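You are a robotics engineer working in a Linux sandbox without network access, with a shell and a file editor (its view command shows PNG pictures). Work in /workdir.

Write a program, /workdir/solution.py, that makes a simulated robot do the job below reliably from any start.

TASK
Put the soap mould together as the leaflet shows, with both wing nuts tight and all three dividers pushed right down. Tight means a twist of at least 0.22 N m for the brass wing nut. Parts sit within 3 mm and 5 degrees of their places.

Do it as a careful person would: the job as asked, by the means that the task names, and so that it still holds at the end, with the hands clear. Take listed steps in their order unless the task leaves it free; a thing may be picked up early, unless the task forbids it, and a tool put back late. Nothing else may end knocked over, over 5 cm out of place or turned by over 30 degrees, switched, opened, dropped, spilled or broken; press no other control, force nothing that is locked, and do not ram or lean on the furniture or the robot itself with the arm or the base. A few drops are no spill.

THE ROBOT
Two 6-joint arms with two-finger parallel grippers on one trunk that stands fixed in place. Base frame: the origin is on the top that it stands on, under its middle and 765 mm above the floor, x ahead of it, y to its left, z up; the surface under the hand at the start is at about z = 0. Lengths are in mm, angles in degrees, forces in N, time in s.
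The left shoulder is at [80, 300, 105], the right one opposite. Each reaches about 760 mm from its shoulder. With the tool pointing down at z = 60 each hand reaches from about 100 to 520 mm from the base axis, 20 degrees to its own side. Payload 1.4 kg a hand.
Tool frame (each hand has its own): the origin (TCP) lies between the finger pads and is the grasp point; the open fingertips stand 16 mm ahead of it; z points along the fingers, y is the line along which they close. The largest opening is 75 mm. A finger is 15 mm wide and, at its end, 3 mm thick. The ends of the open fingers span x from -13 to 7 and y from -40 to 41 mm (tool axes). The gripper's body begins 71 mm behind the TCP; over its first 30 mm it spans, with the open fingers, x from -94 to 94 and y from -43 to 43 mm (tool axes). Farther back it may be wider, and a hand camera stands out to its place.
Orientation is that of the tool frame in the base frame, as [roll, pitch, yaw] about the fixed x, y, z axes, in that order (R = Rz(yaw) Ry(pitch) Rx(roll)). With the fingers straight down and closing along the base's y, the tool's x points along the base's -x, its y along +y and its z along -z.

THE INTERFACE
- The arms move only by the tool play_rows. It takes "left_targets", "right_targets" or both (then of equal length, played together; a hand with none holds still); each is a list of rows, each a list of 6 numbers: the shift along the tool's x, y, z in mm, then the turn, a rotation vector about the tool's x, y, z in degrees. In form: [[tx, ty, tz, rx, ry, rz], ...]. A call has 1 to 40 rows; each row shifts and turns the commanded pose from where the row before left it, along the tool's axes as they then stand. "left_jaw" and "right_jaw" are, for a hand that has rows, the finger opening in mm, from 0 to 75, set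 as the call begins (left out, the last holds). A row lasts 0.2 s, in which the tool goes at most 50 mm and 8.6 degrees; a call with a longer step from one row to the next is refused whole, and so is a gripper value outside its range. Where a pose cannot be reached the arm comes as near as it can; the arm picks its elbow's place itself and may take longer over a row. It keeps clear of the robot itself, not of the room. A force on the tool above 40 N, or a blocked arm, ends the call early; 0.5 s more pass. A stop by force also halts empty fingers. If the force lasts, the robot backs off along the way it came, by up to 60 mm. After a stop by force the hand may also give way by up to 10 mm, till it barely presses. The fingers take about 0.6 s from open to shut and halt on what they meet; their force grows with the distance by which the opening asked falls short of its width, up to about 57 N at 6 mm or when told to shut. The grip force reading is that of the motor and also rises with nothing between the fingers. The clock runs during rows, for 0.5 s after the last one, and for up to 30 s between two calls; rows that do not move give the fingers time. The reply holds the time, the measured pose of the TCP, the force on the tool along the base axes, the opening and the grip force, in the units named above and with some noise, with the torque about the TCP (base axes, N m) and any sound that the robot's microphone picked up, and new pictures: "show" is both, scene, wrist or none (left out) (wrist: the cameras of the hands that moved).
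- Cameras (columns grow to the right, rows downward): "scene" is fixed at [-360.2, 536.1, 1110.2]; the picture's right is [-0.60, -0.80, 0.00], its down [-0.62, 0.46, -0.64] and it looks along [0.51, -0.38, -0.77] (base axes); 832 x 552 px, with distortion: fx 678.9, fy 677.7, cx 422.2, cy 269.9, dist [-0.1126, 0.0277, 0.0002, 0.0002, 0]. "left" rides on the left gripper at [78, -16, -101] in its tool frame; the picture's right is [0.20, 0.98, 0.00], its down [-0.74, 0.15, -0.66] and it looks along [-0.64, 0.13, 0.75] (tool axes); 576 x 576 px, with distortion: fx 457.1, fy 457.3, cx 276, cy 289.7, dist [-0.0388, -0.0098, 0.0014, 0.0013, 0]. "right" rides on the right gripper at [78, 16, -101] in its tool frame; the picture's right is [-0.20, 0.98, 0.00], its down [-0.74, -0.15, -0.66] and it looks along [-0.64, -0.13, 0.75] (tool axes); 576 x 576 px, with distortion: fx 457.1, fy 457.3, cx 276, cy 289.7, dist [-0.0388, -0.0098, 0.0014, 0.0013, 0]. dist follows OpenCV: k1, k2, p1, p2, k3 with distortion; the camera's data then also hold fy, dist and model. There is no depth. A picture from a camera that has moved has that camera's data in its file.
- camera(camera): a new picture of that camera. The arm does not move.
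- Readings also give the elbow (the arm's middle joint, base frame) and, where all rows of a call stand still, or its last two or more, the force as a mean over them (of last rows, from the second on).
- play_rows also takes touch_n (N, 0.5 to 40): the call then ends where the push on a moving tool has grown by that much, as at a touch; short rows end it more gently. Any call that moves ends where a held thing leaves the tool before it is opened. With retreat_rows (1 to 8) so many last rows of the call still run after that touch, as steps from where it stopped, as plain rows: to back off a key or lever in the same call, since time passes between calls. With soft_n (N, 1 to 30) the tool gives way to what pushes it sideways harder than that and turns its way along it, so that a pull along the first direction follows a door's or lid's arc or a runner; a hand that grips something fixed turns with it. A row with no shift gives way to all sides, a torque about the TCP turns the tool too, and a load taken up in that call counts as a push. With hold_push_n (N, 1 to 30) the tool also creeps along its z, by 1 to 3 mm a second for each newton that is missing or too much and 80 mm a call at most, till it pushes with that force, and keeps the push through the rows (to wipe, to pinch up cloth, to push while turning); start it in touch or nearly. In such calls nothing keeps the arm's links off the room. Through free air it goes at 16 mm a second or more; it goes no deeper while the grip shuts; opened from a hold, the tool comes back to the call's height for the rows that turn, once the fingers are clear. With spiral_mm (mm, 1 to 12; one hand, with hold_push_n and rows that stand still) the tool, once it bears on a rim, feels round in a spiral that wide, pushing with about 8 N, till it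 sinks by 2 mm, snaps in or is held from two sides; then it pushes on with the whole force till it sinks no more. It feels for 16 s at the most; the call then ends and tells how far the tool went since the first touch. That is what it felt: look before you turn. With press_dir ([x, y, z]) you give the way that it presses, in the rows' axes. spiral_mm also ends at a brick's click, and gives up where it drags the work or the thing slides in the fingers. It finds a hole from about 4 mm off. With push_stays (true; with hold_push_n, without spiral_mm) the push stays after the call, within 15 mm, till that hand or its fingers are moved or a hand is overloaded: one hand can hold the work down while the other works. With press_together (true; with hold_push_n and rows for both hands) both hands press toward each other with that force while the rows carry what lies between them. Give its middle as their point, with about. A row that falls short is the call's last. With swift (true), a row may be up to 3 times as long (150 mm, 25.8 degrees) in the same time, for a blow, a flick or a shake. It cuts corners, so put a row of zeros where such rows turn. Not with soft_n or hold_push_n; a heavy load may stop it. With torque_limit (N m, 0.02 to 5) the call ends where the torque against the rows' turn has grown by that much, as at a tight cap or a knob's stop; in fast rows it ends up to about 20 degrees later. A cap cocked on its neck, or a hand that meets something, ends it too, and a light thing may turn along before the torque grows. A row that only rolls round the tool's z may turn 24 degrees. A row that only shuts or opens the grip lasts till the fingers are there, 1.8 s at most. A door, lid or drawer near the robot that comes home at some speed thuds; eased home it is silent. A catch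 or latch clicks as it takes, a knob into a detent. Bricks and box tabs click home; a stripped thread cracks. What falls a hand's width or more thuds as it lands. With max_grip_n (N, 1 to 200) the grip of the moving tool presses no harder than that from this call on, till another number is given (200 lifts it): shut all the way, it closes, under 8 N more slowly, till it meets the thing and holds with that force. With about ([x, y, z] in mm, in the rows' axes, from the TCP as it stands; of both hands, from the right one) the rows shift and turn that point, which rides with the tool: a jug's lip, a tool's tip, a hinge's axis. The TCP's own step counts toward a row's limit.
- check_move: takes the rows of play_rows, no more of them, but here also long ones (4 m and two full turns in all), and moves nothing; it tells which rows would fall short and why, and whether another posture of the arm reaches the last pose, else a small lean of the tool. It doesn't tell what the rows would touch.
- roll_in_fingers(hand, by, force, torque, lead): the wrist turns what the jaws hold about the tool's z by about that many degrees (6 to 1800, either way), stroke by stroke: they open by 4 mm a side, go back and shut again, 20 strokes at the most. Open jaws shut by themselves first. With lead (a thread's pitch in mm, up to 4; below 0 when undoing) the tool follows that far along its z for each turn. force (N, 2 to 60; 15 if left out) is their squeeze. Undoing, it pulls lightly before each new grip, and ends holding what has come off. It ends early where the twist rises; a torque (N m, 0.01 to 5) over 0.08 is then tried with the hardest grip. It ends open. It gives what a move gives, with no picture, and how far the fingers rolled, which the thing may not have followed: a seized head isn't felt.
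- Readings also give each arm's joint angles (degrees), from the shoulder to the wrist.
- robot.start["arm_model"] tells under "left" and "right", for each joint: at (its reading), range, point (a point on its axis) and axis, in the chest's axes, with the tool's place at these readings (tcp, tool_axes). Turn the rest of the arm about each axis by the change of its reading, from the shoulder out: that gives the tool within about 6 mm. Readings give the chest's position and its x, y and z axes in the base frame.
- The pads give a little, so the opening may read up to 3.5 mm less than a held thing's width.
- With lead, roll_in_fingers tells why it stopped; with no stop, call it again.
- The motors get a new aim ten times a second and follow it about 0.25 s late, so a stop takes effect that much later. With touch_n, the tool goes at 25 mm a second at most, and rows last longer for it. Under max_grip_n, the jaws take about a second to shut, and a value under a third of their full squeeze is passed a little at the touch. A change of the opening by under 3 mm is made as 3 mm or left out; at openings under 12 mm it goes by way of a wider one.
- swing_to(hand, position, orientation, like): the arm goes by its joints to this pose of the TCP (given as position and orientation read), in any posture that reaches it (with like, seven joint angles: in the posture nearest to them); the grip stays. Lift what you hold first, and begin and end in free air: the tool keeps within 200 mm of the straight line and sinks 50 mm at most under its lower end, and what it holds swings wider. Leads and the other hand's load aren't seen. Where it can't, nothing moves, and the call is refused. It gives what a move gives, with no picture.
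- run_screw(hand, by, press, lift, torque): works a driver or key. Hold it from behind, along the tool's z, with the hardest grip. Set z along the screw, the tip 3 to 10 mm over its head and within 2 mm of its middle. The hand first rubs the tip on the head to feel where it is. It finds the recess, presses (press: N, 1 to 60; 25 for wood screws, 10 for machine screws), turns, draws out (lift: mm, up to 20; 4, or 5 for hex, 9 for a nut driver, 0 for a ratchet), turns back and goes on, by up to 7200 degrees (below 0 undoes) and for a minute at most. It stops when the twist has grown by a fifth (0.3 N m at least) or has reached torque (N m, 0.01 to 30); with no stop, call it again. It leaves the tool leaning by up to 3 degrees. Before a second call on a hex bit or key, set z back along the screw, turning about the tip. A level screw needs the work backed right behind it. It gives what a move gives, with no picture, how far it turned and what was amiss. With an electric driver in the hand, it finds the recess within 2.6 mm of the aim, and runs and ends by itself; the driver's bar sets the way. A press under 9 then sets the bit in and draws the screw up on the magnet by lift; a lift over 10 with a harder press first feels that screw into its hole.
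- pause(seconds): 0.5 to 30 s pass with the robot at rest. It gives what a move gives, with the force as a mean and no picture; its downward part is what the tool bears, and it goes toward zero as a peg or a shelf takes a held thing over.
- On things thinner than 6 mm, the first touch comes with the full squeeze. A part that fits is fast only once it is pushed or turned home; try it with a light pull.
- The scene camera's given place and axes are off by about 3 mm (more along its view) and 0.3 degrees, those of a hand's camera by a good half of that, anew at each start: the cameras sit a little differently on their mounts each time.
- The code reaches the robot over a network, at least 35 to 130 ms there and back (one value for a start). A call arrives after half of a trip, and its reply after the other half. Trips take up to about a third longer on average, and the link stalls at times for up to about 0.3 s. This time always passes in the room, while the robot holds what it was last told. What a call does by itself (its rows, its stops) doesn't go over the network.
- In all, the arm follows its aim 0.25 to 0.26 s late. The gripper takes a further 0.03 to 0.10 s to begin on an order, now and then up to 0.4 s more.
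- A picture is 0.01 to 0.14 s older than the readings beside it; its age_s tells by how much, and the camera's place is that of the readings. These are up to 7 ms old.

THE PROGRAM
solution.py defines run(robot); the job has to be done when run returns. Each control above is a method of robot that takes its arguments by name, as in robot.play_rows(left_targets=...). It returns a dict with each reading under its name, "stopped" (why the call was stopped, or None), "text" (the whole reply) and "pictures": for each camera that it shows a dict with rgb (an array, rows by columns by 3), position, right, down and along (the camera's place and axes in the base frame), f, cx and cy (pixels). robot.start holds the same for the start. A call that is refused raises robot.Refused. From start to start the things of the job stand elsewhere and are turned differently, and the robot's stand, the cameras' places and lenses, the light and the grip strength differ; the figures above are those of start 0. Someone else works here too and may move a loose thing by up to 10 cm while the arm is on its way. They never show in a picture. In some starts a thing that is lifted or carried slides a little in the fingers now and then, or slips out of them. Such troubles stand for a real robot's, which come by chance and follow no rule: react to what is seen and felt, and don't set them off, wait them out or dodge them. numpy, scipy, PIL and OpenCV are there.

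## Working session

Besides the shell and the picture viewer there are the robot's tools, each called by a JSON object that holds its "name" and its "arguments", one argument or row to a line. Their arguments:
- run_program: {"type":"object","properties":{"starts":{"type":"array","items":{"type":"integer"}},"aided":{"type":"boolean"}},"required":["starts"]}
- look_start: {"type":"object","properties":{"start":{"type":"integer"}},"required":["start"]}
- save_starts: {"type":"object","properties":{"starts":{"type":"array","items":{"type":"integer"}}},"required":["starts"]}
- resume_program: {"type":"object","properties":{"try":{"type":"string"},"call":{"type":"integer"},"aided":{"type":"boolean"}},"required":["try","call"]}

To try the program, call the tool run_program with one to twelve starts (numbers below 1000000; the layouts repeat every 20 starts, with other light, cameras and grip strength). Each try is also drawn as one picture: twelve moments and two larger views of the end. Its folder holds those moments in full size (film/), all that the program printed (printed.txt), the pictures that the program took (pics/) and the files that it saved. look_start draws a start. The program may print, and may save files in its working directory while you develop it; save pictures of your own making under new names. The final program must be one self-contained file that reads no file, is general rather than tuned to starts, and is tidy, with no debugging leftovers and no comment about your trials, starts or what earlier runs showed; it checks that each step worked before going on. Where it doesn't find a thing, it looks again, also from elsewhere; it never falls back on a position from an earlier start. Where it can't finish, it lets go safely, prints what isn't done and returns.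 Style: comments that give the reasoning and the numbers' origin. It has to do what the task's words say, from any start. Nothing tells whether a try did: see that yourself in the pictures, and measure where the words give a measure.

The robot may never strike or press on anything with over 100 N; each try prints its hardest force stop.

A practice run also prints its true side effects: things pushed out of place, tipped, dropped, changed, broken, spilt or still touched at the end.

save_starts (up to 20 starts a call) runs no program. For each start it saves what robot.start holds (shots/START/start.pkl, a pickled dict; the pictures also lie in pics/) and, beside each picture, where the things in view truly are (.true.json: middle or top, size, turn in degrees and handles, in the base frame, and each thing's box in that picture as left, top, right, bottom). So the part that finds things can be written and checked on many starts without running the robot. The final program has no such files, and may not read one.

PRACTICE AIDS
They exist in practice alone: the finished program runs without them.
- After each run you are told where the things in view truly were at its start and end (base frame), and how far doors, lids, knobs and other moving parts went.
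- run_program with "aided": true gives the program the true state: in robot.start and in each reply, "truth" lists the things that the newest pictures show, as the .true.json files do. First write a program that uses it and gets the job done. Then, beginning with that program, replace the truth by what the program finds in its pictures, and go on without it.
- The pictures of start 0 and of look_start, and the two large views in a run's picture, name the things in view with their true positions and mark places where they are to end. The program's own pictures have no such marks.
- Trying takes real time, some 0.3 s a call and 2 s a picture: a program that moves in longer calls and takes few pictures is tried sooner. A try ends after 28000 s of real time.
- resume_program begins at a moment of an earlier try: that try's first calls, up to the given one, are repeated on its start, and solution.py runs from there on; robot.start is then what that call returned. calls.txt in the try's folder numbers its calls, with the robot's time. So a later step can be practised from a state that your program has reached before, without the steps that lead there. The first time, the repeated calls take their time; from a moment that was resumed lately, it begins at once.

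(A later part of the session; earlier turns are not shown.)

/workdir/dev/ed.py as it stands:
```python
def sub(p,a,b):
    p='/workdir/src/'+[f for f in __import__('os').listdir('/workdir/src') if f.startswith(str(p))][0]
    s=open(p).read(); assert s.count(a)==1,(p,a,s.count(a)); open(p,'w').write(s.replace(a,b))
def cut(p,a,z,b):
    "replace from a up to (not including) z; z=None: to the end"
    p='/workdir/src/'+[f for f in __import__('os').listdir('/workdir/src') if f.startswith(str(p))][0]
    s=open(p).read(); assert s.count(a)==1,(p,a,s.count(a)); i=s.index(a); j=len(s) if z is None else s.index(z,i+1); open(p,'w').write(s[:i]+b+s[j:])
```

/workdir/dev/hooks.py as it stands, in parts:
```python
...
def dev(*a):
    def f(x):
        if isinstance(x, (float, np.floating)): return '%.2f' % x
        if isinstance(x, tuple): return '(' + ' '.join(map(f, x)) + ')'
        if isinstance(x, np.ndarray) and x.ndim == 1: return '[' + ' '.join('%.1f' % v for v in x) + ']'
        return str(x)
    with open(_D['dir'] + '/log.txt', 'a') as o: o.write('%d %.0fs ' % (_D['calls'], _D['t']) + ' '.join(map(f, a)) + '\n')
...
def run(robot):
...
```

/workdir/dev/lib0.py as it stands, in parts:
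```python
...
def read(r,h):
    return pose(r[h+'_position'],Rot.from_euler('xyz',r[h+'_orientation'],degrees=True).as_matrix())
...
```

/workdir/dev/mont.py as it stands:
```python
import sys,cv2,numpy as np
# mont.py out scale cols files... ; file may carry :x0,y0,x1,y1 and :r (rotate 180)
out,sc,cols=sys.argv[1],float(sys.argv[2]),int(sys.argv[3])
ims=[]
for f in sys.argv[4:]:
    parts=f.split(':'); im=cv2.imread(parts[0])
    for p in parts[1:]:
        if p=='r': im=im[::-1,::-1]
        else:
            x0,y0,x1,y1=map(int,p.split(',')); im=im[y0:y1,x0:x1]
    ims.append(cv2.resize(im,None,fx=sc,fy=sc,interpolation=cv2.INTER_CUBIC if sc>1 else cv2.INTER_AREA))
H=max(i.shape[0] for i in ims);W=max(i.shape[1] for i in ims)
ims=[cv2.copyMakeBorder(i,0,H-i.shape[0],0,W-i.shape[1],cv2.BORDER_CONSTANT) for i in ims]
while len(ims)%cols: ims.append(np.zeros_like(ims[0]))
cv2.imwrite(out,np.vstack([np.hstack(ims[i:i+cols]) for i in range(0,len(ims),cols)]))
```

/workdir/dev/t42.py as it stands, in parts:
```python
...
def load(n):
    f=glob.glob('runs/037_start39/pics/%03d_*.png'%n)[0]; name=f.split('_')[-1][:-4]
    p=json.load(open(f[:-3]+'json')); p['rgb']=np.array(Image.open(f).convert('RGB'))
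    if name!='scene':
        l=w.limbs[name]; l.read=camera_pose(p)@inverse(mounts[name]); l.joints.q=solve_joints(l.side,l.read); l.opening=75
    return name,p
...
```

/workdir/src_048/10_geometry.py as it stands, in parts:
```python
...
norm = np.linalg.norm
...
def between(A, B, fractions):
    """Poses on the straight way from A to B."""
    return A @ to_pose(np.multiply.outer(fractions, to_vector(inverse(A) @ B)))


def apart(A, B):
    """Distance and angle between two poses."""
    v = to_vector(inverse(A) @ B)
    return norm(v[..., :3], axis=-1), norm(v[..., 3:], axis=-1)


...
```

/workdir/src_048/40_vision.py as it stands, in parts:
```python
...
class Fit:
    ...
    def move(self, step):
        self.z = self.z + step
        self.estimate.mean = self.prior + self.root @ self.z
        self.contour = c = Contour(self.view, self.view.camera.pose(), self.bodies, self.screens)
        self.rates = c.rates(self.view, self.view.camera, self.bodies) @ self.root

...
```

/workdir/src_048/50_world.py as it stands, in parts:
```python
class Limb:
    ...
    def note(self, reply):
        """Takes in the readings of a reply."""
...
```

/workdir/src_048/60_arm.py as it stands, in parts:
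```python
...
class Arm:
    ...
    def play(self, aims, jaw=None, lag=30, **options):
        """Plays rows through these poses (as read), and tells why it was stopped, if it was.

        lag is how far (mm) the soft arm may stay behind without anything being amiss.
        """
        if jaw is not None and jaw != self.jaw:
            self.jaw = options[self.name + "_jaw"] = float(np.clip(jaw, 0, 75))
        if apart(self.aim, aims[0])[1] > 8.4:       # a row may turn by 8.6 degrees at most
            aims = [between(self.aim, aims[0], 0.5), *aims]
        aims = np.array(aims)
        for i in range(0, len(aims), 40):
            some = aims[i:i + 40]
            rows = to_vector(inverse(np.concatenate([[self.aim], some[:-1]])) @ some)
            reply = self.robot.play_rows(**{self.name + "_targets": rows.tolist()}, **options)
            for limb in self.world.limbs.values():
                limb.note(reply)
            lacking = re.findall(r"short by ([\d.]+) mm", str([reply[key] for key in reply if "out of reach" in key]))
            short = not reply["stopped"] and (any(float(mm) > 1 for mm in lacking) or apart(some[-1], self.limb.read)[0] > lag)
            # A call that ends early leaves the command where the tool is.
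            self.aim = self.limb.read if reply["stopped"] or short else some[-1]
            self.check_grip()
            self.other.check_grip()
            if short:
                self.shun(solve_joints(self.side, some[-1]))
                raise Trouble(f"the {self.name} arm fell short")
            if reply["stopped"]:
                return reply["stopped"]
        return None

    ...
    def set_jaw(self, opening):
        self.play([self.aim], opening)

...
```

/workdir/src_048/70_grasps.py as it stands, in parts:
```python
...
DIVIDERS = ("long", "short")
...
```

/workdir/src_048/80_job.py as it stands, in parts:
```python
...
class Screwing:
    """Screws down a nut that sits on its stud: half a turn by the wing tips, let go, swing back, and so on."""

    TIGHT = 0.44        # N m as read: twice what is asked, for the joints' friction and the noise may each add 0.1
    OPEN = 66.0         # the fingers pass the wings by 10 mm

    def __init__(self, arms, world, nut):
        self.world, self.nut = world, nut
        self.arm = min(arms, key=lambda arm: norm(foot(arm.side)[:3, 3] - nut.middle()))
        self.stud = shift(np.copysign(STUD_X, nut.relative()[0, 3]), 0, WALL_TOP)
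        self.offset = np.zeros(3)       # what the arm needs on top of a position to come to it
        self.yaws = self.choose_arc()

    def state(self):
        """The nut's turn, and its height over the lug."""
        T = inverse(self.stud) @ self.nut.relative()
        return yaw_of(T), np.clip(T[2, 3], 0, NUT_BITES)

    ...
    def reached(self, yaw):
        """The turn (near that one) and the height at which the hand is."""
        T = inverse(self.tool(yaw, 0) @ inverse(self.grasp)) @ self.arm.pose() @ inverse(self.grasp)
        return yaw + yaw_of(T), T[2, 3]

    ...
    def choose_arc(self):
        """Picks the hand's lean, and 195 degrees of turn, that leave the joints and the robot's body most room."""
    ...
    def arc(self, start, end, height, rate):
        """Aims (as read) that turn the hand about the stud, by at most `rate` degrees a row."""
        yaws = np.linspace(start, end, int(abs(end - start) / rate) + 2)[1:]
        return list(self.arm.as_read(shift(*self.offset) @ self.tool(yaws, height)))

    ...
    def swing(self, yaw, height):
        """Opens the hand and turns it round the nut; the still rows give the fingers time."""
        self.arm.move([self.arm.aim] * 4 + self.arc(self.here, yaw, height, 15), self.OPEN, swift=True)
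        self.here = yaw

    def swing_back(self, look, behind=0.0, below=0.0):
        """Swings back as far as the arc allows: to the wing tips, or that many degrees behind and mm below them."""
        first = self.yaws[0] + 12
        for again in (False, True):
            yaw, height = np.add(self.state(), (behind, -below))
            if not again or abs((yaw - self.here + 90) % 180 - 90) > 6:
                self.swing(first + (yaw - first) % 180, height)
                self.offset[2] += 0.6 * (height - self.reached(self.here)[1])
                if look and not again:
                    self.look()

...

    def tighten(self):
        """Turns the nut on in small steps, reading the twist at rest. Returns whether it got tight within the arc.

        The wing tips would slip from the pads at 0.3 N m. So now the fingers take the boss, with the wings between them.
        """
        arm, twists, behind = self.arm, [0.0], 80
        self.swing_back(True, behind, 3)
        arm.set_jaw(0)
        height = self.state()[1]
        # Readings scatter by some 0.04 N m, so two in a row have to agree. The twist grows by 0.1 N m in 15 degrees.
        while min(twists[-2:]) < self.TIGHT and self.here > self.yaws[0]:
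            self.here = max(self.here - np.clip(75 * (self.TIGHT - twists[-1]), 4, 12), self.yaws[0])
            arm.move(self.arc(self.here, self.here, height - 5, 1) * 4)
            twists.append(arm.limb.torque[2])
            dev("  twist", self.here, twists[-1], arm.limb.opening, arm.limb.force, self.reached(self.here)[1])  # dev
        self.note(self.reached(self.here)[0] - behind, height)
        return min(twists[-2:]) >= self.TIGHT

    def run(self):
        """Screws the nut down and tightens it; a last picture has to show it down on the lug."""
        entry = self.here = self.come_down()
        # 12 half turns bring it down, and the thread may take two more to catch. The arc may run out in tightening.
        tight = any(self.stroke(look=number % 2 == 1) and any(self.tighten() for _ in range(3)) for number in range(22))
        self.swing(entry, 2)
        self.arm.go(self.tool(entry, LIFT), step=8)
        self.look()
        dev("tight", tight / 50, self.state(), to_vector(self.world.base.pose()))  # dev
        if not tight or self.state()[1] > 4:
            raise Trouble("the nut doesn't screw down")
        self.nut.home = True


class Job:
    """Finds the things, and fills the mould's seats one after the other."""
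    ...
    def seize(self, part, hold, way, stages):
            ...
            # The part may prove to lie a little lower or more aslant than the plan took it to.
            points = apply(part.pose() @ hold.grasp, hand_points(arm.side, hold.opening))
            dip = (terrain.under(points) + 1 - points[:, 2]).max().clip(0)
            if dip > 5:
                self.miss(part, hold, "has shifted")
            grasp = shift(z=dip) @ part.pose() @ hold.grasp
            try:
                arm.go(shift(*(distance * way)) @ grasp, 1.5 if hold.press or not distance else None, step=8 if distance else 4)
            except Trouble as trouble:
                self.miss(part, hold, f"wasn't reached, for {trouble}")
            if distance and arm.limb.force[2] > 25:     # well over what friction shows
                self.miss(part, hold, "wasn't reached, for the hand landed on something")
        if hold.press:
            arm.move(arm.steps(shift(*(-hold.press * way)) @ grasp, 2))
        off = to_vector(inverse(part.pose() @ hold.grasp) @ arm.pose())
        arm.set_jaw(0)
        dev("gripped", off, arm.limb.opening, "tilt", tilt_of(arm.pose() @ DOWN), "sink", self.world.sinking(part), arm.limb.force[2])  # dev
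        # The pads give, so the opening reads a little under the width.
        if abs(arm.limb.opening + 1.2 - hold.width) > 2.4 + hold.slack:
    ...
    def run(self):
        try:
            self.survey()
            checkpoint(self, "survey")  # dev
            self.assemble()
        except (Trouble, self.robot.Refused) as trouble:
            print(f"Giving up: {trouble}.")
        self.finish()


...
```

```bash
cd /workdir; ls runs/048_start149 runs/048_start149/film; tail -32 runs/048_start149/calls.txt | cut -c1-330; ls runs/048_start149/pics | sort -n | tail -8; for s in 138 142; do ls runs/048_start$s/pics/*.png | sort -t/ -k4 -n | tail -3; done
```

```text
runs/048_start149:
calls.txt
film
film.png
pics
printed.txt
solution.py

runs/048_start149/film:
00_0s.png
01_19s.png
02_46s.png
03_71s.png
04_97s.png
05_153s.png
06_206s.png
07_261s.png
08_329s.png
09_405s.png
10_511s.png
11_614s.png
380 562.5 s play_rows
381 564.0 s play_rows
382 570.4 s play_rows
383 574.6 s play_rows
384 574.7 s camera
385 576.9 s play_rows
386 578.2 s play_rows
387 581.3 s play_rows
388 581.4 s camera
389 583.3 s play_rows
390 584.9 s play_rows
391 586.5 s play_rows
392 588.0 s play_rows
393 589.4 s play_rows
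394 590.8 s play_rows
395 592.2 s play_rows
396 593.6 s play_rows
397 595.1 s play_rows
398 596.5 s play_rows
399 597.9 s play_rows
400 599.3 s play_rows
401 603.5 s play_rows
402 603.7 s camera
403 606.0 s play_rows
404 607.0 s play_rows
405 608.4 s play_rows
406 608.6 s check_move
407 608.7 s check_move
408 608.8 s check_move
409 608.9 s check_move
410 609.0 s check_move
411 614.2 s play_rows
418_right.json
418_right.png
426_right.json
426_right.png
430_right.json
430_right.png
445_right.json
445_right.png
runs/048_start138/pics/936_right.png
runs/048_start138/pics/946_left.png
runs/048_start138/pics/952_left.png
runs/048_start142/pics/626_left.png
runs/048_start142/pics/630_left.png
runs/048_start142/pics/634_left.png
```

```bash
cd /workdir && python3 dev/mont.py v/a.png 0.75 3 $(for s in 138 142 149; do ls runs/048_start$s/pics/*.png | sort -t/ -k4 -n | tail -3; done)
```

```text
(no output)
```

View /workdir/v/a.png

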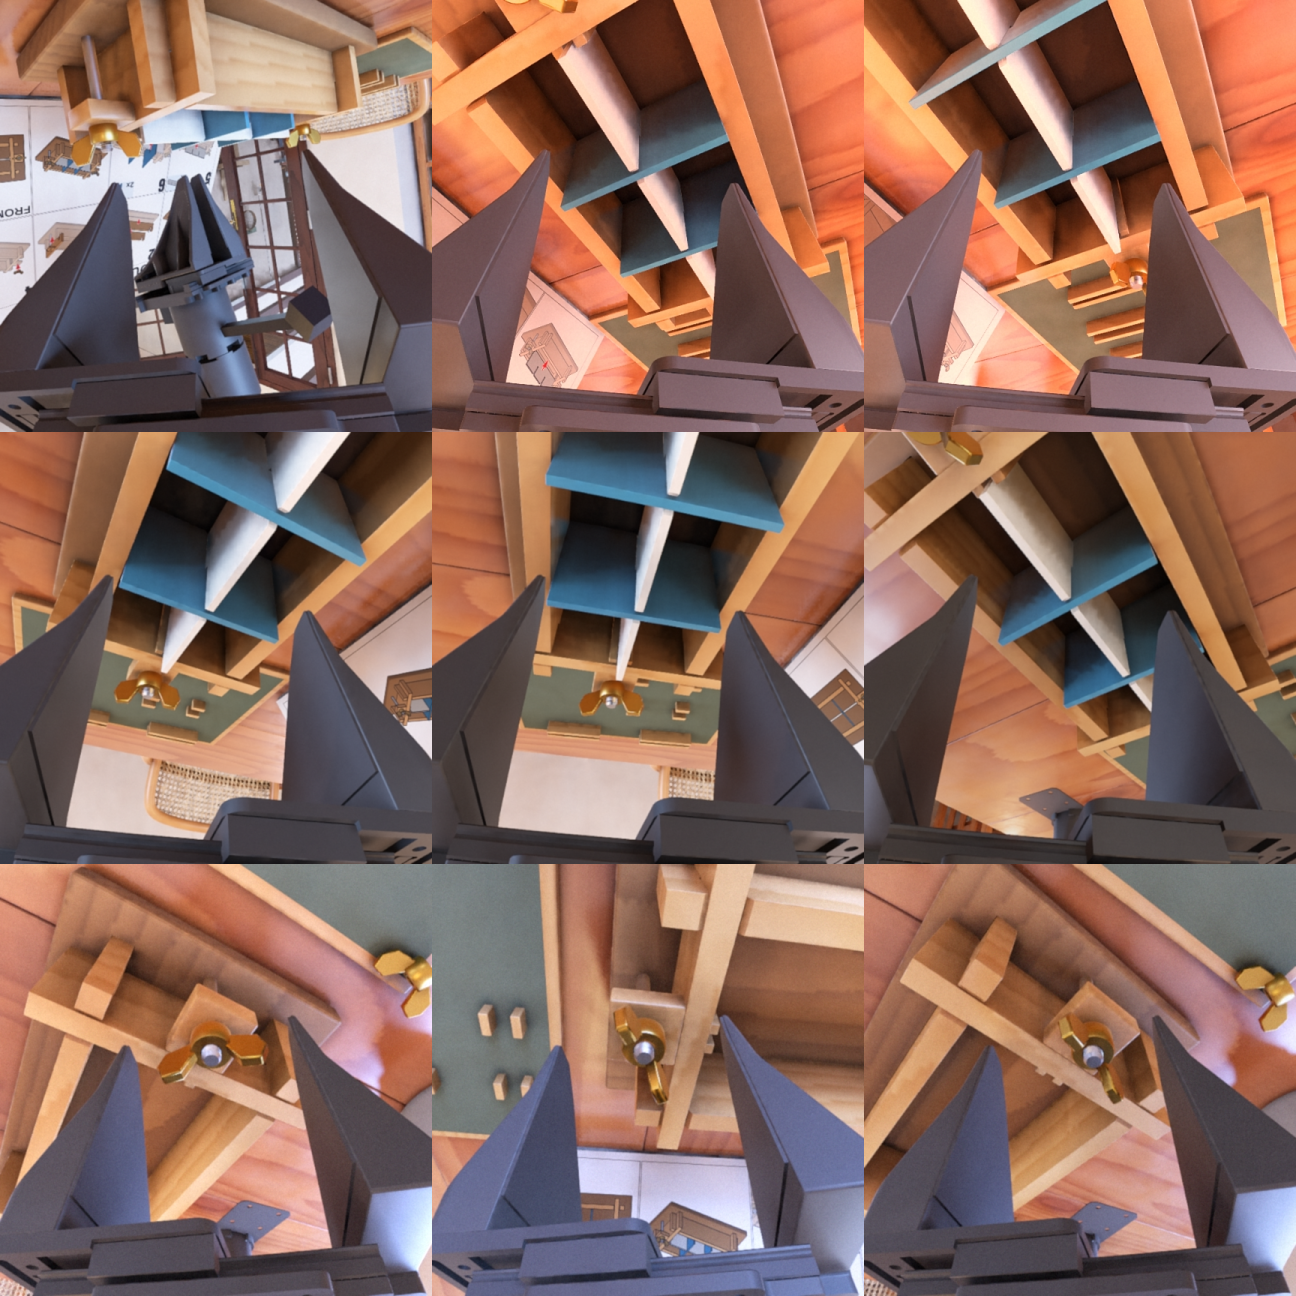

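```bash
cd /workdir && cat > dev/t72.py <<'E'
import glob,pickle,sys,numpy as np
for d in sorted(glob.glob('/workdir/runs/%s_*'%sys.argv[1])):
    try: R=pickle.load(open(d+'/replies.pkl','rb'))
    except Exception as e: continue
    tr={}
    for n,nm,k,r in R:
        for t in r.get('truth') or []:
            if t.get('name')=='soap mould base': tr[n]=t
    if not tr: continue
    L=[l.split() for l in open(d+'/log.txt')]; tw=[]
    for w in L:
        if len(w)<3: continue
        if w[2]=='twist': tw.append((int(w[0]),float(w[3]),float(w[4]),w[8].strip(']')))
        if w[2]=='tight' and tw:
            a=max([n for n in tr if n<tw[0][0]],default=None); b=min([n for n in tr if n>tw[-1][0]],default=None)
            if a and b:
                key=[k for k in tr[a] if 'turn' in k][0]
                print(d[-8:].split('t')[-1],'turn %.1f'%(tr[b][key]-tr[a][key]),(np.array(tr[b]['middle'])-tr[a]['middle'])[:2].round(1),' '.join('%d:%.2f'%(t[1],t[2]) for t in tw),'Fz',tw[-1][3])
            tw=[]
E
python3 dev/t72.py 047; echo; python3 dev/t72.py '04[235]' | cut -c1-110 | head -50; echo; python3 dev/t72.py 033 | cut -c1-400
```

```text
Traceback (most recent call last):
  File "/workdir/dev/t72.py", line 17, in <module>
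    key=[k for k in tr[a] if 'turn' in k][0]
        ~~~~~~~~~~~~~~~~~~~~~~~~~~~~~~~~~^^^
IndexError: list index out of range
Traceback (most recent call last):
  File "/workdir/dev/t72.py", line 17, in <module>
    key=[k for k in tr[a] if 'turn' in k][0]
        ~~~~~~~~~~~~~~~~~~~~~~~~~~~~~~~~~^^^
IndexError: list index out of range
```

```bash
cd /workdir && python3 - <<'E'
import pickle
R=pickle.load(open('runs/047_start117/replies.pkl','rb'))
print([t for n,nm,k,r in R for t in r.get('truth') or [] if t['name']=='soap mould base'][0])
print([t for n,nm,k,r in R for t in r.get('truth') or [] if 'nut' in t['name']][-1])
print(sum(bool(r.get('truth')) for n,nm,k,r in R),len(R))
E
sed -i "s/if 'turn' in k\]/if 'turn' in k or 'yaw' in k]/; s/\['middle'\]/[MID]/g; 1a MID='center'" dev/t72.py; grep -n "truth" dev/hooks.py | head
```

```text
{'name': 'soap mould base', 'centre': [295.0, 23.0, 46.0], 'size': [280.0, 170.0, 92.0], 'yaw': -84.0, 'tilt': 0, 'foot_top_z': [0.0, 92.0]}
{'name': 'brass wing nut', 'centre': [306.0, -99.0, 87.0], 'size': [46.0, 18.0, 23.0], 'yaw': 101.0, 'tilt': 0, 'foot_top_z': [76.0, 99.0]}
652 652
6:_D = dict(calls=0, t=0.0, log=[], replies=[], n=0, truth=None, dir='.', t0=time.time())
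21:            if r.get('truth'): _watch(r); _D['truth'] = r['truth']
27:                    if not k.startswith(('left', 'right', 'chest', 'stopped', 'text', 'time_s', 'truth', 'pictures', 'stops so')): dev('KEY', k, r[k])
85:    return [x for x in _D['truth'] or [] if x['name'].endswith(name)]
87:    old = _D['truth'] or []
88:    for x in r['truth']:
90:        if not same or len(same) < sum(o['name'] == x['name'] for o in r['truth']): continue
```

```bash
cd /workdir && cat > dev/t72.py <<'E'
import glob,pickle,sys,numpy as np
for d in sorted(glob.glob('/workdir/runs/%s_*'%sys.argv[1])):
    try: R=pickle.load(open(d+'/replies.pkl','rb'))
    except Exception as e: continue
    tr={n:r['truth'] for n,nm,k,r in R if r.get('truth')}; RR={n:(k,r) for n,nm,k,r in R}
    if not tr: continue
    L=[l.split() for l in open(d+'/log.txt')]; tw=[]
    for w in L:
        if len(w)<3: continue
        if w[2]=='twist': tw.append((int(w[0]),float(w[3]),float(w[4])))
        if w[2]=='tight' and tw:
            out=[]; b0=None
            for n,here,t in tw:
                k,r=RR[n]; side='left' if 'left_targets' in k else 'right'; p=np.array(r[side+'_position'])
                b=[x for x in tr[n] if x['name']=='soap mould base']; nu=[x for x in tr[n] if 'nut' in x['name'] and np.linalg.norm(p-x['centre'])<40]
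                if b and b0 is None: b0=b[0]
                out.append('%d:%.2f(b%s n%s F%.0f)'%(here,t,'%.0f'%(b[0]['yaw']-b0['yaw']) if b else '?','%.0f'%nu[0]['yaw'] if nu else '?',r[side+'_force'][2]))
            print(d.split('start')[-1],' '.join(out)); tw=[]
E
python3 dev/t72.py 047; echo; python3 dev/t72.py '04[235]' | cut -c1-200 | head -40; echo; python3 dev/t72.py 033 | cut -c1-900
```

```text
104 172:0.31(b0 n12 F8) 163:0.32(b0 n3 F7) 154:0.51(b0 n-5 F9) 150:0.40(b-1 n-9 F6) 146:0.36(b-2 n-13 F8) 140:0.44(b-2 n-19 F9) 136:0.39(b-4 n-22 F9) 132:0.51(b-5 n-26 F10) 128:0.57(b-5 n-29 F10)
104 177:0.16(b0 n11 F3) 165:0.29(b0 n5 F6) 154:0.32(b0 n-6 F6) 145:0.32(b0 n-14 F6) 136:0.37(b0 n-22 F4) 131:0.36(b0 n-28 F3) 125:0.39(b0 n-33 F7) 121:0.42(b0 n-36 F4) 117:0.42(b0 n-40 F7) 113:0.41(b0 n-44 F5) 109:0.46(b0 n-47 F7) 105:0.56(b0 n-50 F7)
115 171:0.23(b0 n9 F8) 159:0.29(b0 n-2 F9) 148:0.53(b0 n-12 F6) 144:0.35(b0 n-16 F9) 137:0.50(b0 n-23 F6) 133:0.52(b0 n-26 F3)
115 103:0.14(b0 n-58 F8) 91:0.22(b0 n-68 F7) 79:0.26(b0 n-79 F9) 67:0.35(b0 n-90 F10) 60:0.38(b0 n-97 F14) 56:0.41(b0 n-102 F7) 52:0.39(b0 n-105 F9) 50:0.32(b0 n-108 F11) 54:0.25(b0 n-109 F5) 50:0.34(b0 n-111 F5) 227:0.28(b0 n-112 F4) 215:0.51(b0 n-118 F4) 211:0.47(b0 n-122 F8)
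117 103:0.28(b0 n130 F5) 100:0.25(b0 n127 F5) 279:0.24(b0 n126 F3) 267:0.36(b0 n122 F2) 261:0.42(b0 n116 F0) 257:0.42(b0 n113 F3) 253:0.42(b0 n109 F4) 249:0.45(b0 n105 F3) 245:0.51(b0 n102 F3)
117 45:0.19(b0 n-112 F9) 33:0.20(b0 n-116 F7) 25:0.25(b0 n-122 F9) 31:0.22(b0 n-124 F4) 25:0.24(b0 n-126 F4) 26:0.25(b0 n-128 F7) 25:0.23(b0 n-129 F3) 192:0.27(b0 n-135 F4) 180:0.35(b0 n-146 F5) 174:0.41(b-1 n-152 F4) 170:0.36(b-1 n-155 F5) 164:0.42(b-1 n-161 F6) 160:0.44(b-1 n-165 F4) 156:0.45(b-1 n-168 F3)
121 158:0.24(b0 n-1 F3) 146:0.27(b0 n-8 F0) 134:0.37(b0 n-19 F4) 129:0.35(b0 n-24 F3) 122:0.42(b-1 n-30 F3) 120:0.44(b-1 n-32 F4) 123:0.27(b-1 n-33 F3) 120:0.24(b-1 n-34 F2) 122:0.30(b-1 n-35 F3) 120:0.26(b-1 n-36 F-0) 124:0.29(b0 n-32 F2) 120:0.27(b0 n-33 F1) 122:0.32(b0 n-34 F2) 120:0.25(b0 n-35 F7) 120:0.24(b0 n-36 F5) 120:0.24(b0 n-37 F3) 297:0.27(b0 n-39 F-0) 285:0.39(b0 n-44 F0) 281:0.49(b0 n-47 F5) 277:0.53(b0 n-51 F4)
121 44:0.21(b0 n-114 F5) 40:0.21(b0 n-117 F5) 217:0.23(b0 n-120 F3) 205:0.28(b0 n-130 F1) 193:0.34(b0 n-141 F0) 185:0.47(b0 n-148 F0) 181:0.54(b0 n-152 F2)
136 146:0.22(b0 n-14 F4) 140:0.25(b0 n-17 F4) 141:0.24(b0 n-18 F2) 140:0.23(b0 n-19 F0) 317:0.26(b0 n-21 F4) 305:0.23(b0 n-27 F-0) 293:0.40(b0 n-37 F3) 289:0.41(b0 n-40 F3) 285:0.40(b0 n-44 F2) 281:0.41(b0 n-48 F4) 277:0.46(b0 n-51 F4) 273:0.50(b0 n-55 F1)
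136 124:0.20(b0 n-39 F10) 112:0.27(b0 n-47 F10) 100:0.24(b0 n-57 F12) 88:0.32(b0 n-68 F7) 79:0.31(b0 n-76 F10) 69:0.37(b0 n-86 F12) 64:0.46(b0 n-91 F7) 60:0.44(b0 n-95 F10)
86 224:0.19(b0 n-108 F3) 212:0.30(b0 n-116 F6) 201:0.40(b0 n-125 F4) 197:0.35(b0 n-129 F7) 190:0.44(b0 n-135 F6) 186:0.43(b0 n-138 F6) 182:0.47(b0 n-142 F7) 178:0.46(b0 n-146 F5)
86 63:0.19(b0 n-89 F14) 51:0.21(b0 n-98 F11) 39:0.32(b0 n-109 F12) 30:0.32(b0 n-118 F13) 25:0.27(b0 n-122 F12) 29:0.23(b0 n-124 F7) 25:0.29(b0 n-126 F8) 202:0.26(b0 n-127 F3) 190:0.33(b0 n-136 F5) 182:0.42(b0 n-144 F6) 178:0.43(b0 n-148 F3) 174:0.49(b0 n-152 F9) 170:0.58(b0 n-156 F8)

101 159:0.29(b0 n1 F8) 155:0.31(b0 n-2 F8) 151:0.32(b0 n-6 F2) 147:0.32(b0 n-10 F8) 143:0.38(b0 n-13 F5) 139:0.41(b0 n-17 F4)
101 203:0.21(b0 n45 F0) 194:0.25(b0 n36 F2) 187:0.28(b0 n30 F3) 182:0.32(b0 n26 F4) 178:0.35(b0 n22 F1) 174:0.32(b0 n18 F1) 170:0.35(b0 n14 F4) 166:0.37(b0 n10 F2)
41 181:0.28(b0 n-157 F8) 176:0.24(b0 n-160 F10) 169:0.35(b0 n-167 F9) 165:0.36(b0 n-171 F8)
41 138:0.22(b0 n-24 F3) 129:0.26(b0 n-29 F6) 123:0.26(b0 n-35 F7) 117:0.30(b0 n-40 F7) 113:0.32(b0 n-43 F4) 109:0.31(b0 n-47 F7) 105:0.34(b0 n-51 F8) 101:0.29(b0 n-55 F6) 97:0.40(b0 n-58 F6) 93:0.38(b
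60 153:0.25(b0 n-1 F6) 146:0.29(b0 n-7 F5) 142:0.29(b0 n-10 F6) 138:0.30(b0 n-14 F6) 134:0.31(b0 n-18 F2) 130:0.32(b0 n-22 F5) 126:0.36(b-1 n-26 F1) 122:0.37(b-1 n-30 F4)
60 185:0.18(b0 n29 F6) 173:0.29(b0 n20 F4) 169:0.29(b0 n16 F1) 165:0.27(b0 n12 F3) 160:0.26(b0 n7 F-0) 154:0.30(b0 n2 F5) 150:0.38(b0 n-2 F4) 146:0.34(b0 n-6 F2)
61 182:0.22(b0 n21 F1) 173:0.24(b0 n19 F2) 166:0.26(b0 n15 F4) 160:0.37(b0 n10 F2) 156:0.35(b0 n6 F7)
61 139:0.19(b0 n-20 F7) 128:0.24(b0 n-28 F7) 120:0.27(b0 n-35 F6) 115:0.32(b0 n-40 F4) 111:0.30(b0 n-43 F8) 107:0.33(b0 n-47 F8) 103:0.37(b0 n-51 F3) 99:0.30(b0 n-55 F7) 95:0.28(b0 n-59 F8) 91:0.51(b0
64 135:0.21(b0 n156 F4) 125:0.36(b0 n147 F4) 121:0.29(b0 n143 F5) 117:0.35(b0 n139 F5) 115:0.33(b0 n136 F4) 294:0.28(b-1 n135 F0) 290:0.21(b-1 n134 F0) 280:0.44(b-1 n128 F-0) 276:0.48(b-1 n124 F1)
64 197:0.17(b0 n38 F0) 185:0.28(b0 n28 F-0) 180:0.24(b0 n24 F5) 173:0.26(b0 n17 F6) 167:0.30(b0 n11 F1) 163:0.34(b0 n7 F5) 159:0.34(b0 n3 F2)
67 256:0.27(b0 n94 F2) 250:0.26(b0 n93 F0) 244:0.26(b0 n89 F-1) 238:0.29(b0 n84 F0) 234:0.29(b0 n81 F-1) 230:0.36(b0 n79 F0) 226:0.33(b0 n75 F2) 222:0.41(b0 n72 F-1) 218:0.41(b0 n68 F5)
67 102:0.20(b0 n-60 F7) 91:0.25(b0 n-69 F4) 85:0.35(b0 n-75 F1) 81:0.27(b0 n-79 F6) 75:0.34(b0 n-84 F6) 71:0.34(b0 n-88 F3)
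68 129:0.20(b0 n-26 F5) 118:0.24(b0 n-35 F4) 111:0.28(b0 n-42 F-0) 106:0.32(b0 n-46 F5) 105:0.31(b0 n-48 F3) 284:0.25(b0 n-49 F1) 277:0.38(b0 n-54 F0) 273:0.42(b0 n-57 F1)
68 209:0.17(b0 n-127 F3) 197:0.19(b0 n-137 F-1) 185:0.25(b0 n-148 F4) 179:0.29(b0 n-154 F4) 175:0.28(b0 n-158 F0) 170:0.36(b0 n-162 F2) 166:0.29(b0 n-166 F0) 162:0.35(b0 n-170 F4) 158:0.44(b0 n-173 F1
70 203:0.26(b0 n51 F6) 197:0.27(b0 n47 F5) 192:0.33(b0 n43 F0) 188:0.20(b1 n39 F5) 177:0.29(b1 n30 F2) 173:0.39(b1 n27 F7) 169:0.44(b1 n24 F6)
70 198:0.21(b0 n42 F1) 188:0.21(b0 n37 F2) 179:0.24(b0 n28 F4) 171:0.34(b0 n21 F4) 167:0.35(b0 n17 F5)
72 169:0.27(b0 n-167 F6) 163:0.28(b0 n-172 F7) 159:0.31(b0 n-176 F7) 155:0.35(b0 n-180 F6) 151:0.32(b0 n176 F7) 147:0.33(b0 n173 F7) 143:0.41(b-1 n169 F6) 139:0.41(b-1 n165 F7)
72 154:0.21(b0 n-5 F0) 145:0.25(b0 n-13 F0) 138:0.24(b0 n-19 F3) 130:0.28(b0 n-27 F5) 126:0.30(b0 n-31 F5) 122:0.29(b0 n-35 F4) 118:0.34(b0 n-39 F5) 114:0.33(b0 n-43 F4) 110:0.38(b0 n-46 F4) 106:0.50(
81 113:0.26(b0 n-50 F2) 107:0.21(b0 n-54 F3) 105:0.21(b0 n-56 F2) 282:0.25(b0 n-58 F-0) 276:0.24(b0 n-64 F6) 268:0.29(b0 n-70 F1) 264:0.35(b0 n-74 F-0) 260:0.34(b-1 n-77 F0)
81 129:0.24(b0 n-31 F11) 121:0.23(b0 n-38 F10) 113:0.25(b0 n-44 F12) 106:0.24(b0 n-50 F11) 99:0.23(b0 n-57 F12) 90:0.32(b0 n-62 F13) 86:0.40(b0 n-65 F13) 82:0.50(b0 n-69 F11)
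61 139:0.20(b0 n-20 F5) 130:0.22(b0 n-22 F5) 135:0.21(b0 n-24 F4) 130:0.20(b0 n-25 F2) 130:0.23(b0 n-29 F1) 130:0.19(b0 n-30 F-0) 307:0.30(b0 n-31 F4) 303:0.21(b0 n-32 F0) 293:0.38(b0 n-36 F-0) 289:0.
61 177:0.24(b0 n19 F7) 169:0.25(b0 n16 F4) 163:0.24(b0 n11 F7) 155:0.32(b0 n5 F9) 151:0.32(b0 n1 F5) 147:0.31(b0 n-3 F4) 143:0.32(b0 n-7 F4) 139:0.37(b0 n-10 F10) 135:0.33(b0 n-14 F8) 131:0.34(b0 n-17
65 219:0.23(b0 n52 F6) 211:0.27(b0 n46 F7) 206:0.38(b0 n42 F6) 202:0.32(b0 n38 F7) 198:0.27(b0 n34 F8) 192:0.29(b0 n29 F8) 188:0.42(b0 n25 F7) 184:0.37(b0 n21 F8)
65 102:0.19(b0 n115 F8) 90:0.30(b0 n105 F8) 86:0.27(b0 n101 F6) 81:0.30(b0 n96 F7) 77:0.25(b0 n92 F6) 70:0.34(b0 n86 F6) 66:0.36(b0 n82 F3)
70 176:0.23(b0 n21 F4) 168:0.18(b0 n19 F2) 156:0.18(b0 n8 F1) 144:0.23(b0 n-3 F6) 136:0.38(b0 n-10 F6) 132:0.38(b-1 n-14 F9)
70 96:0.22(b0 n-61 F9) 87:0.16(b0 n-66 F8) 75:0.18(b0 n-77 F8) 63:0.21(b0 n-87 F11) 54:0.36(b0 n-96 F12) 50:0.32(b0 n-100 F12) 46:0.40(b0 n-103 F11) 42:0.42(b0 n-107 F10)
76 193:0.28(b0 n33 F10) 188:0.27(b0 n31 F5) 183:0.27(b0 n26 F6) 178:0.32(b0 n22 F9) 174:0.35(b0 n19 F10) 170:0.35(b0 n15 F9)
76 96:0.14(b0 n-69 F11) 84:0.25(b0 n-75 F12) 77:0.27(b0 n-81 F11) 72:0.31(b0 n-86 F8) 68:0.26(b0 n-89 F5) 62:0.31(b0 n-95 F7) 58:0.28(b0 n-99 F8) 53:0.29(b0 n-103 F9) 49:0.28(b0 n-107 F8) 45:0.34(b0 n
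83 147:0.24(b0 n168 F2) 139:0.26(b0 n162 F5) 133:0.26(b0 n156 F3) 127:0.35(b0 n151 F4) 123:0.49(b0 n147 F5)
83 136:0.25(b0 n-23 F8) 129:0.28(b0 n-28 F9) 124:0.26(b0 n-33 F9) 118:0.26(b0 n-38 F10) 112:0.22(b0 n-44 F11) 103:0.34(b0 n-52 F13) 99:0.33(b0 n-56 F10) 95:0.38(b0 n-60 F10) 91:0.39(b0 n-63 F8)
87 190:0.25(b0 n-156 F7) 183:0.27(b0 n-161 F6) 178:0.28(b0 n-163 F6) 174:0.28(b0 n-165 F1) 169:0.23(b0 n-168 F1) 161:0.21(b0 n-176 F7) 151:0.36(b0 n176 F8) 147:0.41(b0 n173 F8)
87 172:0.22(b0 n10 F4) 163:0.25(b0 n4 F1) 157:0.29(b0 n-2 F1) 153:0.26(b0 n-6 F7) 147:0.29(b0 n-12 F0) 143:0.28(b0 n-15 F5) 138:0.27(b0 n-20 F1) 133:0.37(b0 n-25 F2) 129:0.46(b0 n-28 F5)
89 172:0.19(b0 n12 F5) 161:0.28(b0 n3 F7) 156:0.30(b0 n-1 F7) 152:0.25(b0 n-5 F7) 145:0.32(b0 n-12 F6) 141:0.38(b0 n-15 F7) 137:0.33(b0 n-19 F5) 133:0.35(b-1 n-23 F6) 130:0.43(b-1 n-27 F6)
89 85:0.22(b0 n-81 F8) 76:0.25(b0 n-88 F6) 69:0.31(b0 n-95 F8) 65:0.26(b0 n-99 F8) 59:0.27(b0 n-104 F8) 54:0.30(b0 n-109 F6) 50:0.32(b0 n-113 F7) 50:0.25(b0 n-114 F7) 227:0.19(b0 n-115 F2) 216:0.36(b0
91 195:0.27(b0 n-150 F11) 190:0.17(b0 n-154 F9) 178:0.27(b0 n-164 F10) 172:0.29(b0 n-169 F8) 168:0.32(b0 n-172 F10) 164:0.36(b0 n-176 F9) 160:0.37(b0 n180 F11)
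91 70:0.22(b0 n-98 F8) 61:0.26(b0 n-106 F7) 55:0.26(b0 n-112 F6) 50:0.25(b0 n-117 F7) 220:0.28(b0 n-121 F4) 216:0.36(b0 n-126 F-0) 212:0.33(b0 n-130 F-0) 208:0.30(b0 n-133 F1) 204:0.37(b-1 n-137 F1) 2
93 80:0.22(b0 n103 F5) 71:0.33(b0 n97 F4) 67:0.33(b0 n93 F0) 63:0.30(b0 n90 F-0) 59:0.34(b0 n86 F1) 55:0.42(b0 n82 F3)
93 168:0.21(b0 n17 F11) 158:0.22(b0 n8 F10) 149:0.26(b0 n0 F11) 143:0.32(b0 n-6 F10) 139:0.32(b0 n-10 F7) 135:0.28(b0 n-14 F8) 131:0.36(b0 n-18 F12) 127:0.33(b0 n-21 F13) 123:0.41(b0 n-25 F13) 119:0.4
94 236:0.27(b0 n-106 F5) 231:0.20(b0 n-107 F6) 220:0.30(b0 n-116 F7) 216:0.32(b0 n-119 F4) 212:0.32(b0 n-123 F7) 208:0.37(b0 n-126 F7) 204:0.40(b0 n-130 F2)
94 137:0.19(b0 n-30 F10) 126:0.22(b0 n-35 F12) 117:0.24(b0 n-42 F4) 110:0.24(b0 n-50 F9) 102:0.29(b0 n-57 F8) 98:0.30(b0 n-61 F7) 94:0.28(b0 n-65 F7) 90:0.42(b0 n-69 F10) 86:0.39(b0 n-73 F10)
```

```bash
cd /workdir && python3 - <<'E'
import glob,numpy as np
B=[]
for f in sorted(glob.glob('runs/04[0-7]_*/log.txt')):
    t=[]
    for l in open(f):
        w=l.split()
        if len(w)>3 and w[2]=='stroke': t.append(float(w[-1]))
        if len(w)>3 and w[2]=='tight':
            if len(t)>8: B.append((np.mean(t[1:9]),np.std(t[1:9])))
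            t=[]
B=np.array(B); print(len(B),'free-running twist: mean per nut',np.percentile(B[:,0],[0,10,50,90,100]).round(3),'scatter',B[:,1].mean().round(3))
exec(open('dev/ed.py').read())
sub(60,'''            self.jaw = options[self.name + "_jaw"] = float(np.clip(jaw, 0, 75))
        if apart(self.aim, aims[0])[1] > 8.4:       # a row may turn by 8.6 degrees at most
            aims = [between(self.aim, aims[0], 0.5), *aims]
        aims = np.array(aims)
''','''            options[self.name + "_jaw"] = float(np.clip(jaw, 0, 75))
        # The way to the first pose may take several rows, each of at most 50 mm and 8.6 degrees.
        count = int(np.divide(apart(self.aim, aims[0]), (48, 8.4)).max()) + 1
        aims = np.array([*between(self.aim, aims[0], np.arange(1, count + 1) / count), *aims[1:]])
''')
sub(60,'''            for limb in self.world.limbs.values():
                limb.note(reply)
''','''            self.jaw = options.get(self.name + "_jaw", self.jaw)
            for limb in self.world.limbs.values():
                limb.note(reply)
''')
sub(80,'''            except Trouble as trouble:
                dev("TROUBLE", trouble)  # dev
''','''            except (Trouble, self.robot.Refused) as trouble:
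                dev("TROUBLE", trouble)  # dev
''')
sub(80,'''    TIGHT = 0.44        # N m as read: twice what is asked, for the joints' friction and the noise may each add 0.1
''','''    TIGHT = 0.33        # N m as read: the 0.22 asked for, and about 0.1 that is only the joints' friction
    AMPLE = 0.42        # beyond that, the whole mould may turn along on the table
''')
sub(80,'''        self.yaws = self.choose_arc()
''','''        self.twists = []                # all readings taken in tightening
        self.yaws = self.choose_arc()
''')
cut(80,'    def tighten(self):','    def run(self):\n        """Screws','''    def tight(self):
        """Readings scatter by some 0.04 N m, so it takes three that are ample on average, or seven that are enough."""
        return sum(self.twists[-3:]) >= 3 * self.AMPLE or sum(twist > self.TIGHT for twist in self.twists) >= 7

    def tighten(self):
        """Turns the nut on in small steps, reading the twist at rest. Returns whether it got tight within the arc.

        The wing tips would slip from the pads at 0.3 N m. So now the fingers take the boss, with the wings between them.
        """
        arm, twist, behind, below = self.arm, 0.0, 80, 3
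        self.swing_back(True, behind, below)
        arm.set_jaw(0)
        height = self.state()[1]
        while not self.tight() and self.here > self.yaws[0]:
            self.here = max(self.here - np.clip(75 * (self.AMPLE - twist), 4, 12), self.yaws[0])
            # The more it twists, the harder it holds the mould down on the table: by 2 to 4 mm, or some 4 to 8 N.
            arm.move(self.arc(self.here, self.here, height - below - np.clip(11 * twist, 2, 4), 1) * 4)
            twist = arm.limb.torque[2]
            self.twists.append(twist)
            dev("  twist", self.here, twist, arm.limb.opening, arm.limb.force, self.reached(self.here)[1])  # dev
        self.note(self.reached(self.here)[0] - behind, height)
        return self.tight()

''')
E
grep -n "trouble" dev/build.py; sed -n 1,40p dev/build.py; sed -n 1,84p dev/hooks.py; grep -h "  twist" runs/047_start104/log.txt runs/047_start121/log.txt | cut -c1-100 | head -40
```

```text
115 free-running twist: mean per nut [0.036 0.048 0.062 0.077 0.094] scatter 0.024
# build.py final | dev [state.pkl] [experiment.py]
import sys,glob,base64,re
src=''.join(open(f).read() for f in sorted(glob.glob('/workdir/src/*.py')))
if sys.argv[1]=='final':
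    src=''.join(l for l in src.splitlines(True) if not l.rstrip().endswith('# dev'))
else:
    state=[a for a in sys.argv[2:] if a.endswith('.pkl')]
    src+='\nRESUME = %r\n'%(base64.b64encode(open(state[0],'rb').read()).decode() if state else '')+open('/workdir/dev/hooks.py').read()
    for a in sys.argv[2:]:
        if a.endswith('.py'): src+='\n'+open(a).read()
compile(src,'solution.py','exec')
open('/workdir/solution.py','w').write(src);print(len(src.splitlines()),'lines')

# ---- development hooks (not part of the final program) ----
import pickle, io, base64, zlib, time, traceback, os
np.set_printoptions(precision=2, suppress=True, linewidth=200)
COUNT_CHECKS = True
_D = dict(calls=0, t=0.0, log=[], replies=[], n=0, truth=None, dir='.', t0=time.time())
def dev(*a):
    def f(x):
        if isinstance(x, (float, np.floating)): return '%.2f' % x
        if isinstance(x, tuple): return '(' + ' '.join(map(f, x)) + ')'
        if isinstance(x, np.ndarray) and x.ndim == 1: return '[' + ' '.join('%.1f' % v for v in x) + ']'
        return str(x)
    with open(_D['dir'] + '/log.txt', 'a') as o: o.write('%d %.0fs ' % (_D['calls'], _D['t']) + ' '.join(map(f, a)) + '\n')
class _Spy:
    def __init__(self, robot): self.r = robot; self.start = robot.start; self.Refused = robot.Refused
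    def __getattr__(self, name):
        def call(**kw):
            r = getattr(self.r, name)(**kw)
            if name == 'check_move' and not COUNT_CHECKS: return r
            _D['calls'] += 1; _D['t'] = r.get('time_s', _D['t'])
            if r.get('truth'): _watch(r); _D['truth'] = r['truth']
            s = dict(r); s['pictures'] = {k: {a: b for a, b in p.items() if a != 'rgb'} for k, p in (r.get('pictures') or {}).items()}
            _D['replies'].append((_D['calls'], name, kw, s))
            if r.get('stopped'): dev('STOPPED', r['stopped'])
            if name == 'play_rows':
                for k in r:
                    if not k.startswith(('left', 'right', 'chest', 'stopped', 'text', 'time_s', 'truth', 'pictures', 'stops so')): dev('KEY', k, r[k])
            return r
        return call
class _P(pickle.Pickler):
    def persistent_id(self, o):
        if isinstance(o, _Spy): return ('robot',)
        if isinstance(o, type) and globals().get(o.__name__) is o and o is not Rotation: return ('class', o.__name__)
        if isinstance(o, Shape):
            for k, v in SHAPES.items():
                if v is o: return ('shape', k)
        if isinstance(o, np.ndarray) and o.size > 200000: return ('big', o.shape, str(o.dtype))
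class _U(pickle.Unpickler):
    robot = None
    def persistent_load(self, p):
        if p[0] == 'robot': return self.robot
        if p[0] == 'class': return globals()[p[1]]
        if p[0] == 'shape': return SHAPES[p[1]]
        return np.zeros(p[1], p[2])
def _load(data, robot):
    u = _U(io.BytesIO(zlib.decompress(data))); u.robot = robot; return u.load()
def checkpoint(job, label, **extra):
    b = io.BytesIO(); _P(b).dump((job, _D['calls'], extra))
    open(_D['dir'] + '/state_%d_%s.pkl' % (_D['calls'], label.replace(' ', '_')), 'wb').write(zlib.compress(b.getvalue()))
    dev('CHECKPOINT', label, 'real %.0fs' % (time.time() - _D['t0']))
def _overlay(w, view):
    im = view.rgb[..., ::-1].copy()
    c = Contour(view, view.camera.pose(), w.known(), w.known()); a = agreement(*view.match(c.pixels, c.bins), 1.5)
    for u, k in zip(c.pixels, a): cv2.circle(im, tuple(map(int, np.round(u * 16))), 11, (255, 0, 255) if k < .4 else (0, 255, 0), -1, cv2.LINE_AA, 4)
    return im
_see = World.see
def _see_logged(self, view, watch=(), **kw):
    name = [n for n, l in self.limbs.items() if l.camera is view.camera] or ['scene']
    T0 = view.camera.pose()
    v = _see(self, view, watch, **kw)
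    dev('    see', name[0], '%.1f/%.2f' % apart(T0, view.camera.pose()), ' '.join('%s%s:%.0f/%.2f' % ('*' * (b in watch), b.kind[:2], *x) for b, x in v.items() if x[0] > 8 or b in watch))
    cv2.imwrite(_D['dir'] + '/o%04d_%s.jpg' % (_D['calls'], name[0]), _overlay(self, view), [1, 85])
    return v
World.see = _see_logged
def run(robot):
    spy = _Spy(robot)
    try:
        if RESUME:
            job, _D['calls'], extra = _load(base64.b64decode(RESUME), spy)
            _D['first'] = _D['calls']; Job.survey = lambda self: None
            for a in job.arms: a.__dict__.setdefault('barred', np.zeros((0, 6)))
            job.__dict__.setdefault('pushes', collections.Counter()); job.__dict__.setdefault('misses', collections.Counter()); job.__dict__.setdefault('jams', collections.Counter()); job.__dict__.setdefault('presses', collections.Counter())
            for b in job.world.bodies: b.__dict__.setdefault('home', b.seat is not None)
        else:
            s = dict(robot.start); pickle.dump(s, open(_D['dir'] + '/start.pkl', 'wb'))
            job, extra = Job(spy), {}
        if 'experiment' in globals(): experiment(job, **extra)
        else: job.run()
    except Exception:
        dev(traceback.format_exc()); print(traceback.format_exc()[-120:])
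    finally:
        pickle.dump(_D['replies'], open(_D['dir'] + '/replies.pkl', 'wb'))
        dev('END real %.0fs' % (time.time() - _D['t0']))
def _true(name):
452 678s   twist 172.89 0.31 16.70 [3.4 4.6 7.8] -1.49
453 679s   twist 163.14 0.32 16.70 [3.4 4.2 7.9] -1.56
454 681s   twist 154.14 0.51 16.70 [2.6 4.6 8.1] -1.55
455 682s   twist 150.14 0.40 16.70 [0.8 1.5 5.9] -1.15
456 684s   twist 146.14 0.36 16.70 [4.1 3.1 8.7] -1.54
457 685s   twist 140.14 0.44 16.70 [3.9 2.1 8.8] -1.55
458 687s   twist 136.14 0.39 16.70 [3.6 0.6 9.1] -1.65
459 688s   twist 132.14 0.51 16.70 [6.1 1.4 10.6] -1.66
460 689s   twist 128.14 0.57 16.70 [5.0 1.4 10.7] -1.56
576 926s   twist 177.70 0.16 16.30 [-1.5 1.8 3.0] -3.22
577 928s   twist 165.70 0.29 16.70 [-4.5 3.0 2.1] -3.51
578 929s   twist 154.45 0.32 16.70 [0.9 0.6 5.4] -3.49
579 931s   twist 145.45 0.32 16.70 [3.7 -0.2 6.9] -3.41
580 932s   twist 136.45 0.37 16.70 [3.5 -0.5 5.8] -3.27
581 934s   twist 131.20 0.36 16.70 [-1.1 4.3 0.6] -3.29
582 936s   twist 125.20 0.39 16.70 [5.3 -0.2 7.3] -3.31
583 937s   twist 121.20 0.42 16.70 [3.8 -0.2 4.8] -3.10
584 938s   twist 117.20 0.42 16.70 [5.5 -0.3 6.5] -3.23
585 940s   twist 113.20 0.41 16.70 [4.8 0.2 5.1] -2.93
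586 941s   twist 109.20 0.46 16.70 [4.6 -0.6 7.4] -3.21
587 943s   twist 105.20 0.56 16.70 [4.8 -0.7 6.0] -2.89
342 509s   twist 158.51 0.24 16.30 [3.3 3.7 3.8] -4.42
343 511s   twist 146.51 0.27 16.70 [1.1 1.9 0.8] -4.47
344 512s   twist 134.51 0.37 16.70 [0.8 1.3 1.9] -4.51
345 514s   twist 129.26 0.35 16.70 [3.5 3.6 2.3] -4.52
346 515s   twist 122.51 0.42 16.70 [5.5 3.6 3.0] -4.43
347 516s   twist 120.00 0.44 16.70 [5.3 3.6 3.9] -4.94
352 529s   twist 123.87 0.27 16.30 [2.6 2.4 3.4] -2.91
353 530s   twist 120.00 0.24 16.30 [1.1 1.7 2.2] -2.92
358 542s   twist 122.48 0.30 16.30 [3.1 2.8 3.4] -3.41
359 543s   twist 120.00 0.26 16.30 [-3.0 -2.0 -0.2] -3.61
367 559s   twist 124.55 0.29 16.30 [3.9 2.2 2.1] -3.47
368 561s   twist 120.00 0.27 16.70 [2.6 1.9 1.3] -3.48
373 573s   twist 122.72 0.32 16.30 [-1.8 -1.1 3.0] -2.24
374 574s   twist 120.00 0.25 16.30 [2.9 1.3 6.4] -2.16
379 585s   twist 120.44 0.24 16.30 [3.2 1.6 6.0] -2.43
380 587s   twist 120.00 0.24 16.30 [1.2 1.4 3.4] -2.33
389 601s   twist 297.64 0.27 16.30 [-4.8 -4.1 0.4] -3.17
390 602s   twist 285.64 0.39 16.70 [-5.7 -3.6 0.1] -2.97
391 604s   twist 281.64 0.49 16.70 [-1.4 -0.6 2.5] -2.88
```

```bash
cd /workdir && python3 - <<'E'
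exec(open('dev/ed.py').read())
sub(80,'''        first = self.yaws[0] + 12
''','''        # A shorter stroke isn't worth it; on the boss, the hand turns some 13 degrees before it even meets the wings.
        first = self.yaws[0] + (25 if behind else 12)
''')
sub(80,'''self.swing(first + (yaw - first) % 180, height)''','''self.swing(min(first + (yaw - first) % 180, self.yaws[-1]), height)''')
sub(80,'''            except (Trouble, self.robot.Refused) as trouble:
                dev("TROUBLE", trouble)  # dev
''','''            except (Trouble, self.robot.Refused):
                dev("TROUBLE", __import__("sys").exc_info()[1])  # dev
''')
E
cat > dev/x49.py <<'E'
# only as far as both nuts
_open = Job.open_steps
Job.open_steps = lambda self: [s for s in _open(self) if s[0] not in DIVIDERS]
Job.measure = lambda self, part: None
E
export OPENBLAS_NUM_THREADS=1; python3 dev/build.py dev; grep -n "Refused" dev/fake.py | head -3; (timeout 300 python3 dev/fake.py 18 2>&1 | tail -4 | cut -c1-200) & timeout 300 python3 dev/fake.py 14 drop end 55 150 2>&1 | tail -3 | cut -c1-200; wait; python3 dev/build.py dev dev/x49.py
```

```text
3158 lines
8:    class Refused(Exception): pass
313 tight 0.02 (np.float64(99.99999999999977), np.float64(0.5)) [305.  80.   0.   0.   0.  83.]
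467 tight 0.02 (np.float64(34.99999999999994), np.float64(0.1354166666666572)) [305.  80.   0.   0.   0.  83.]
The mould is together.
18 calls 635 open []  Lsi12 Lsi12 Ren30 Ren30 Len30 Lnu45 Rnu45 Lnu45 Llo4 Rsh4 Rsh4 29s
465 tight 0.02 (np.float64(50.0000000000002), np.float64(0.6736111111111001)) [289. 106.   0.   0.   0.  86.]
The mould is together.
14 calls 662 open []  Lsi12 Lsi12 Ren30 Ren30 Ren56 Len30 Rnu45 Lnu45 Llo4 Rsh4 Lsh4 Rsh4 33s
3163 lines
```

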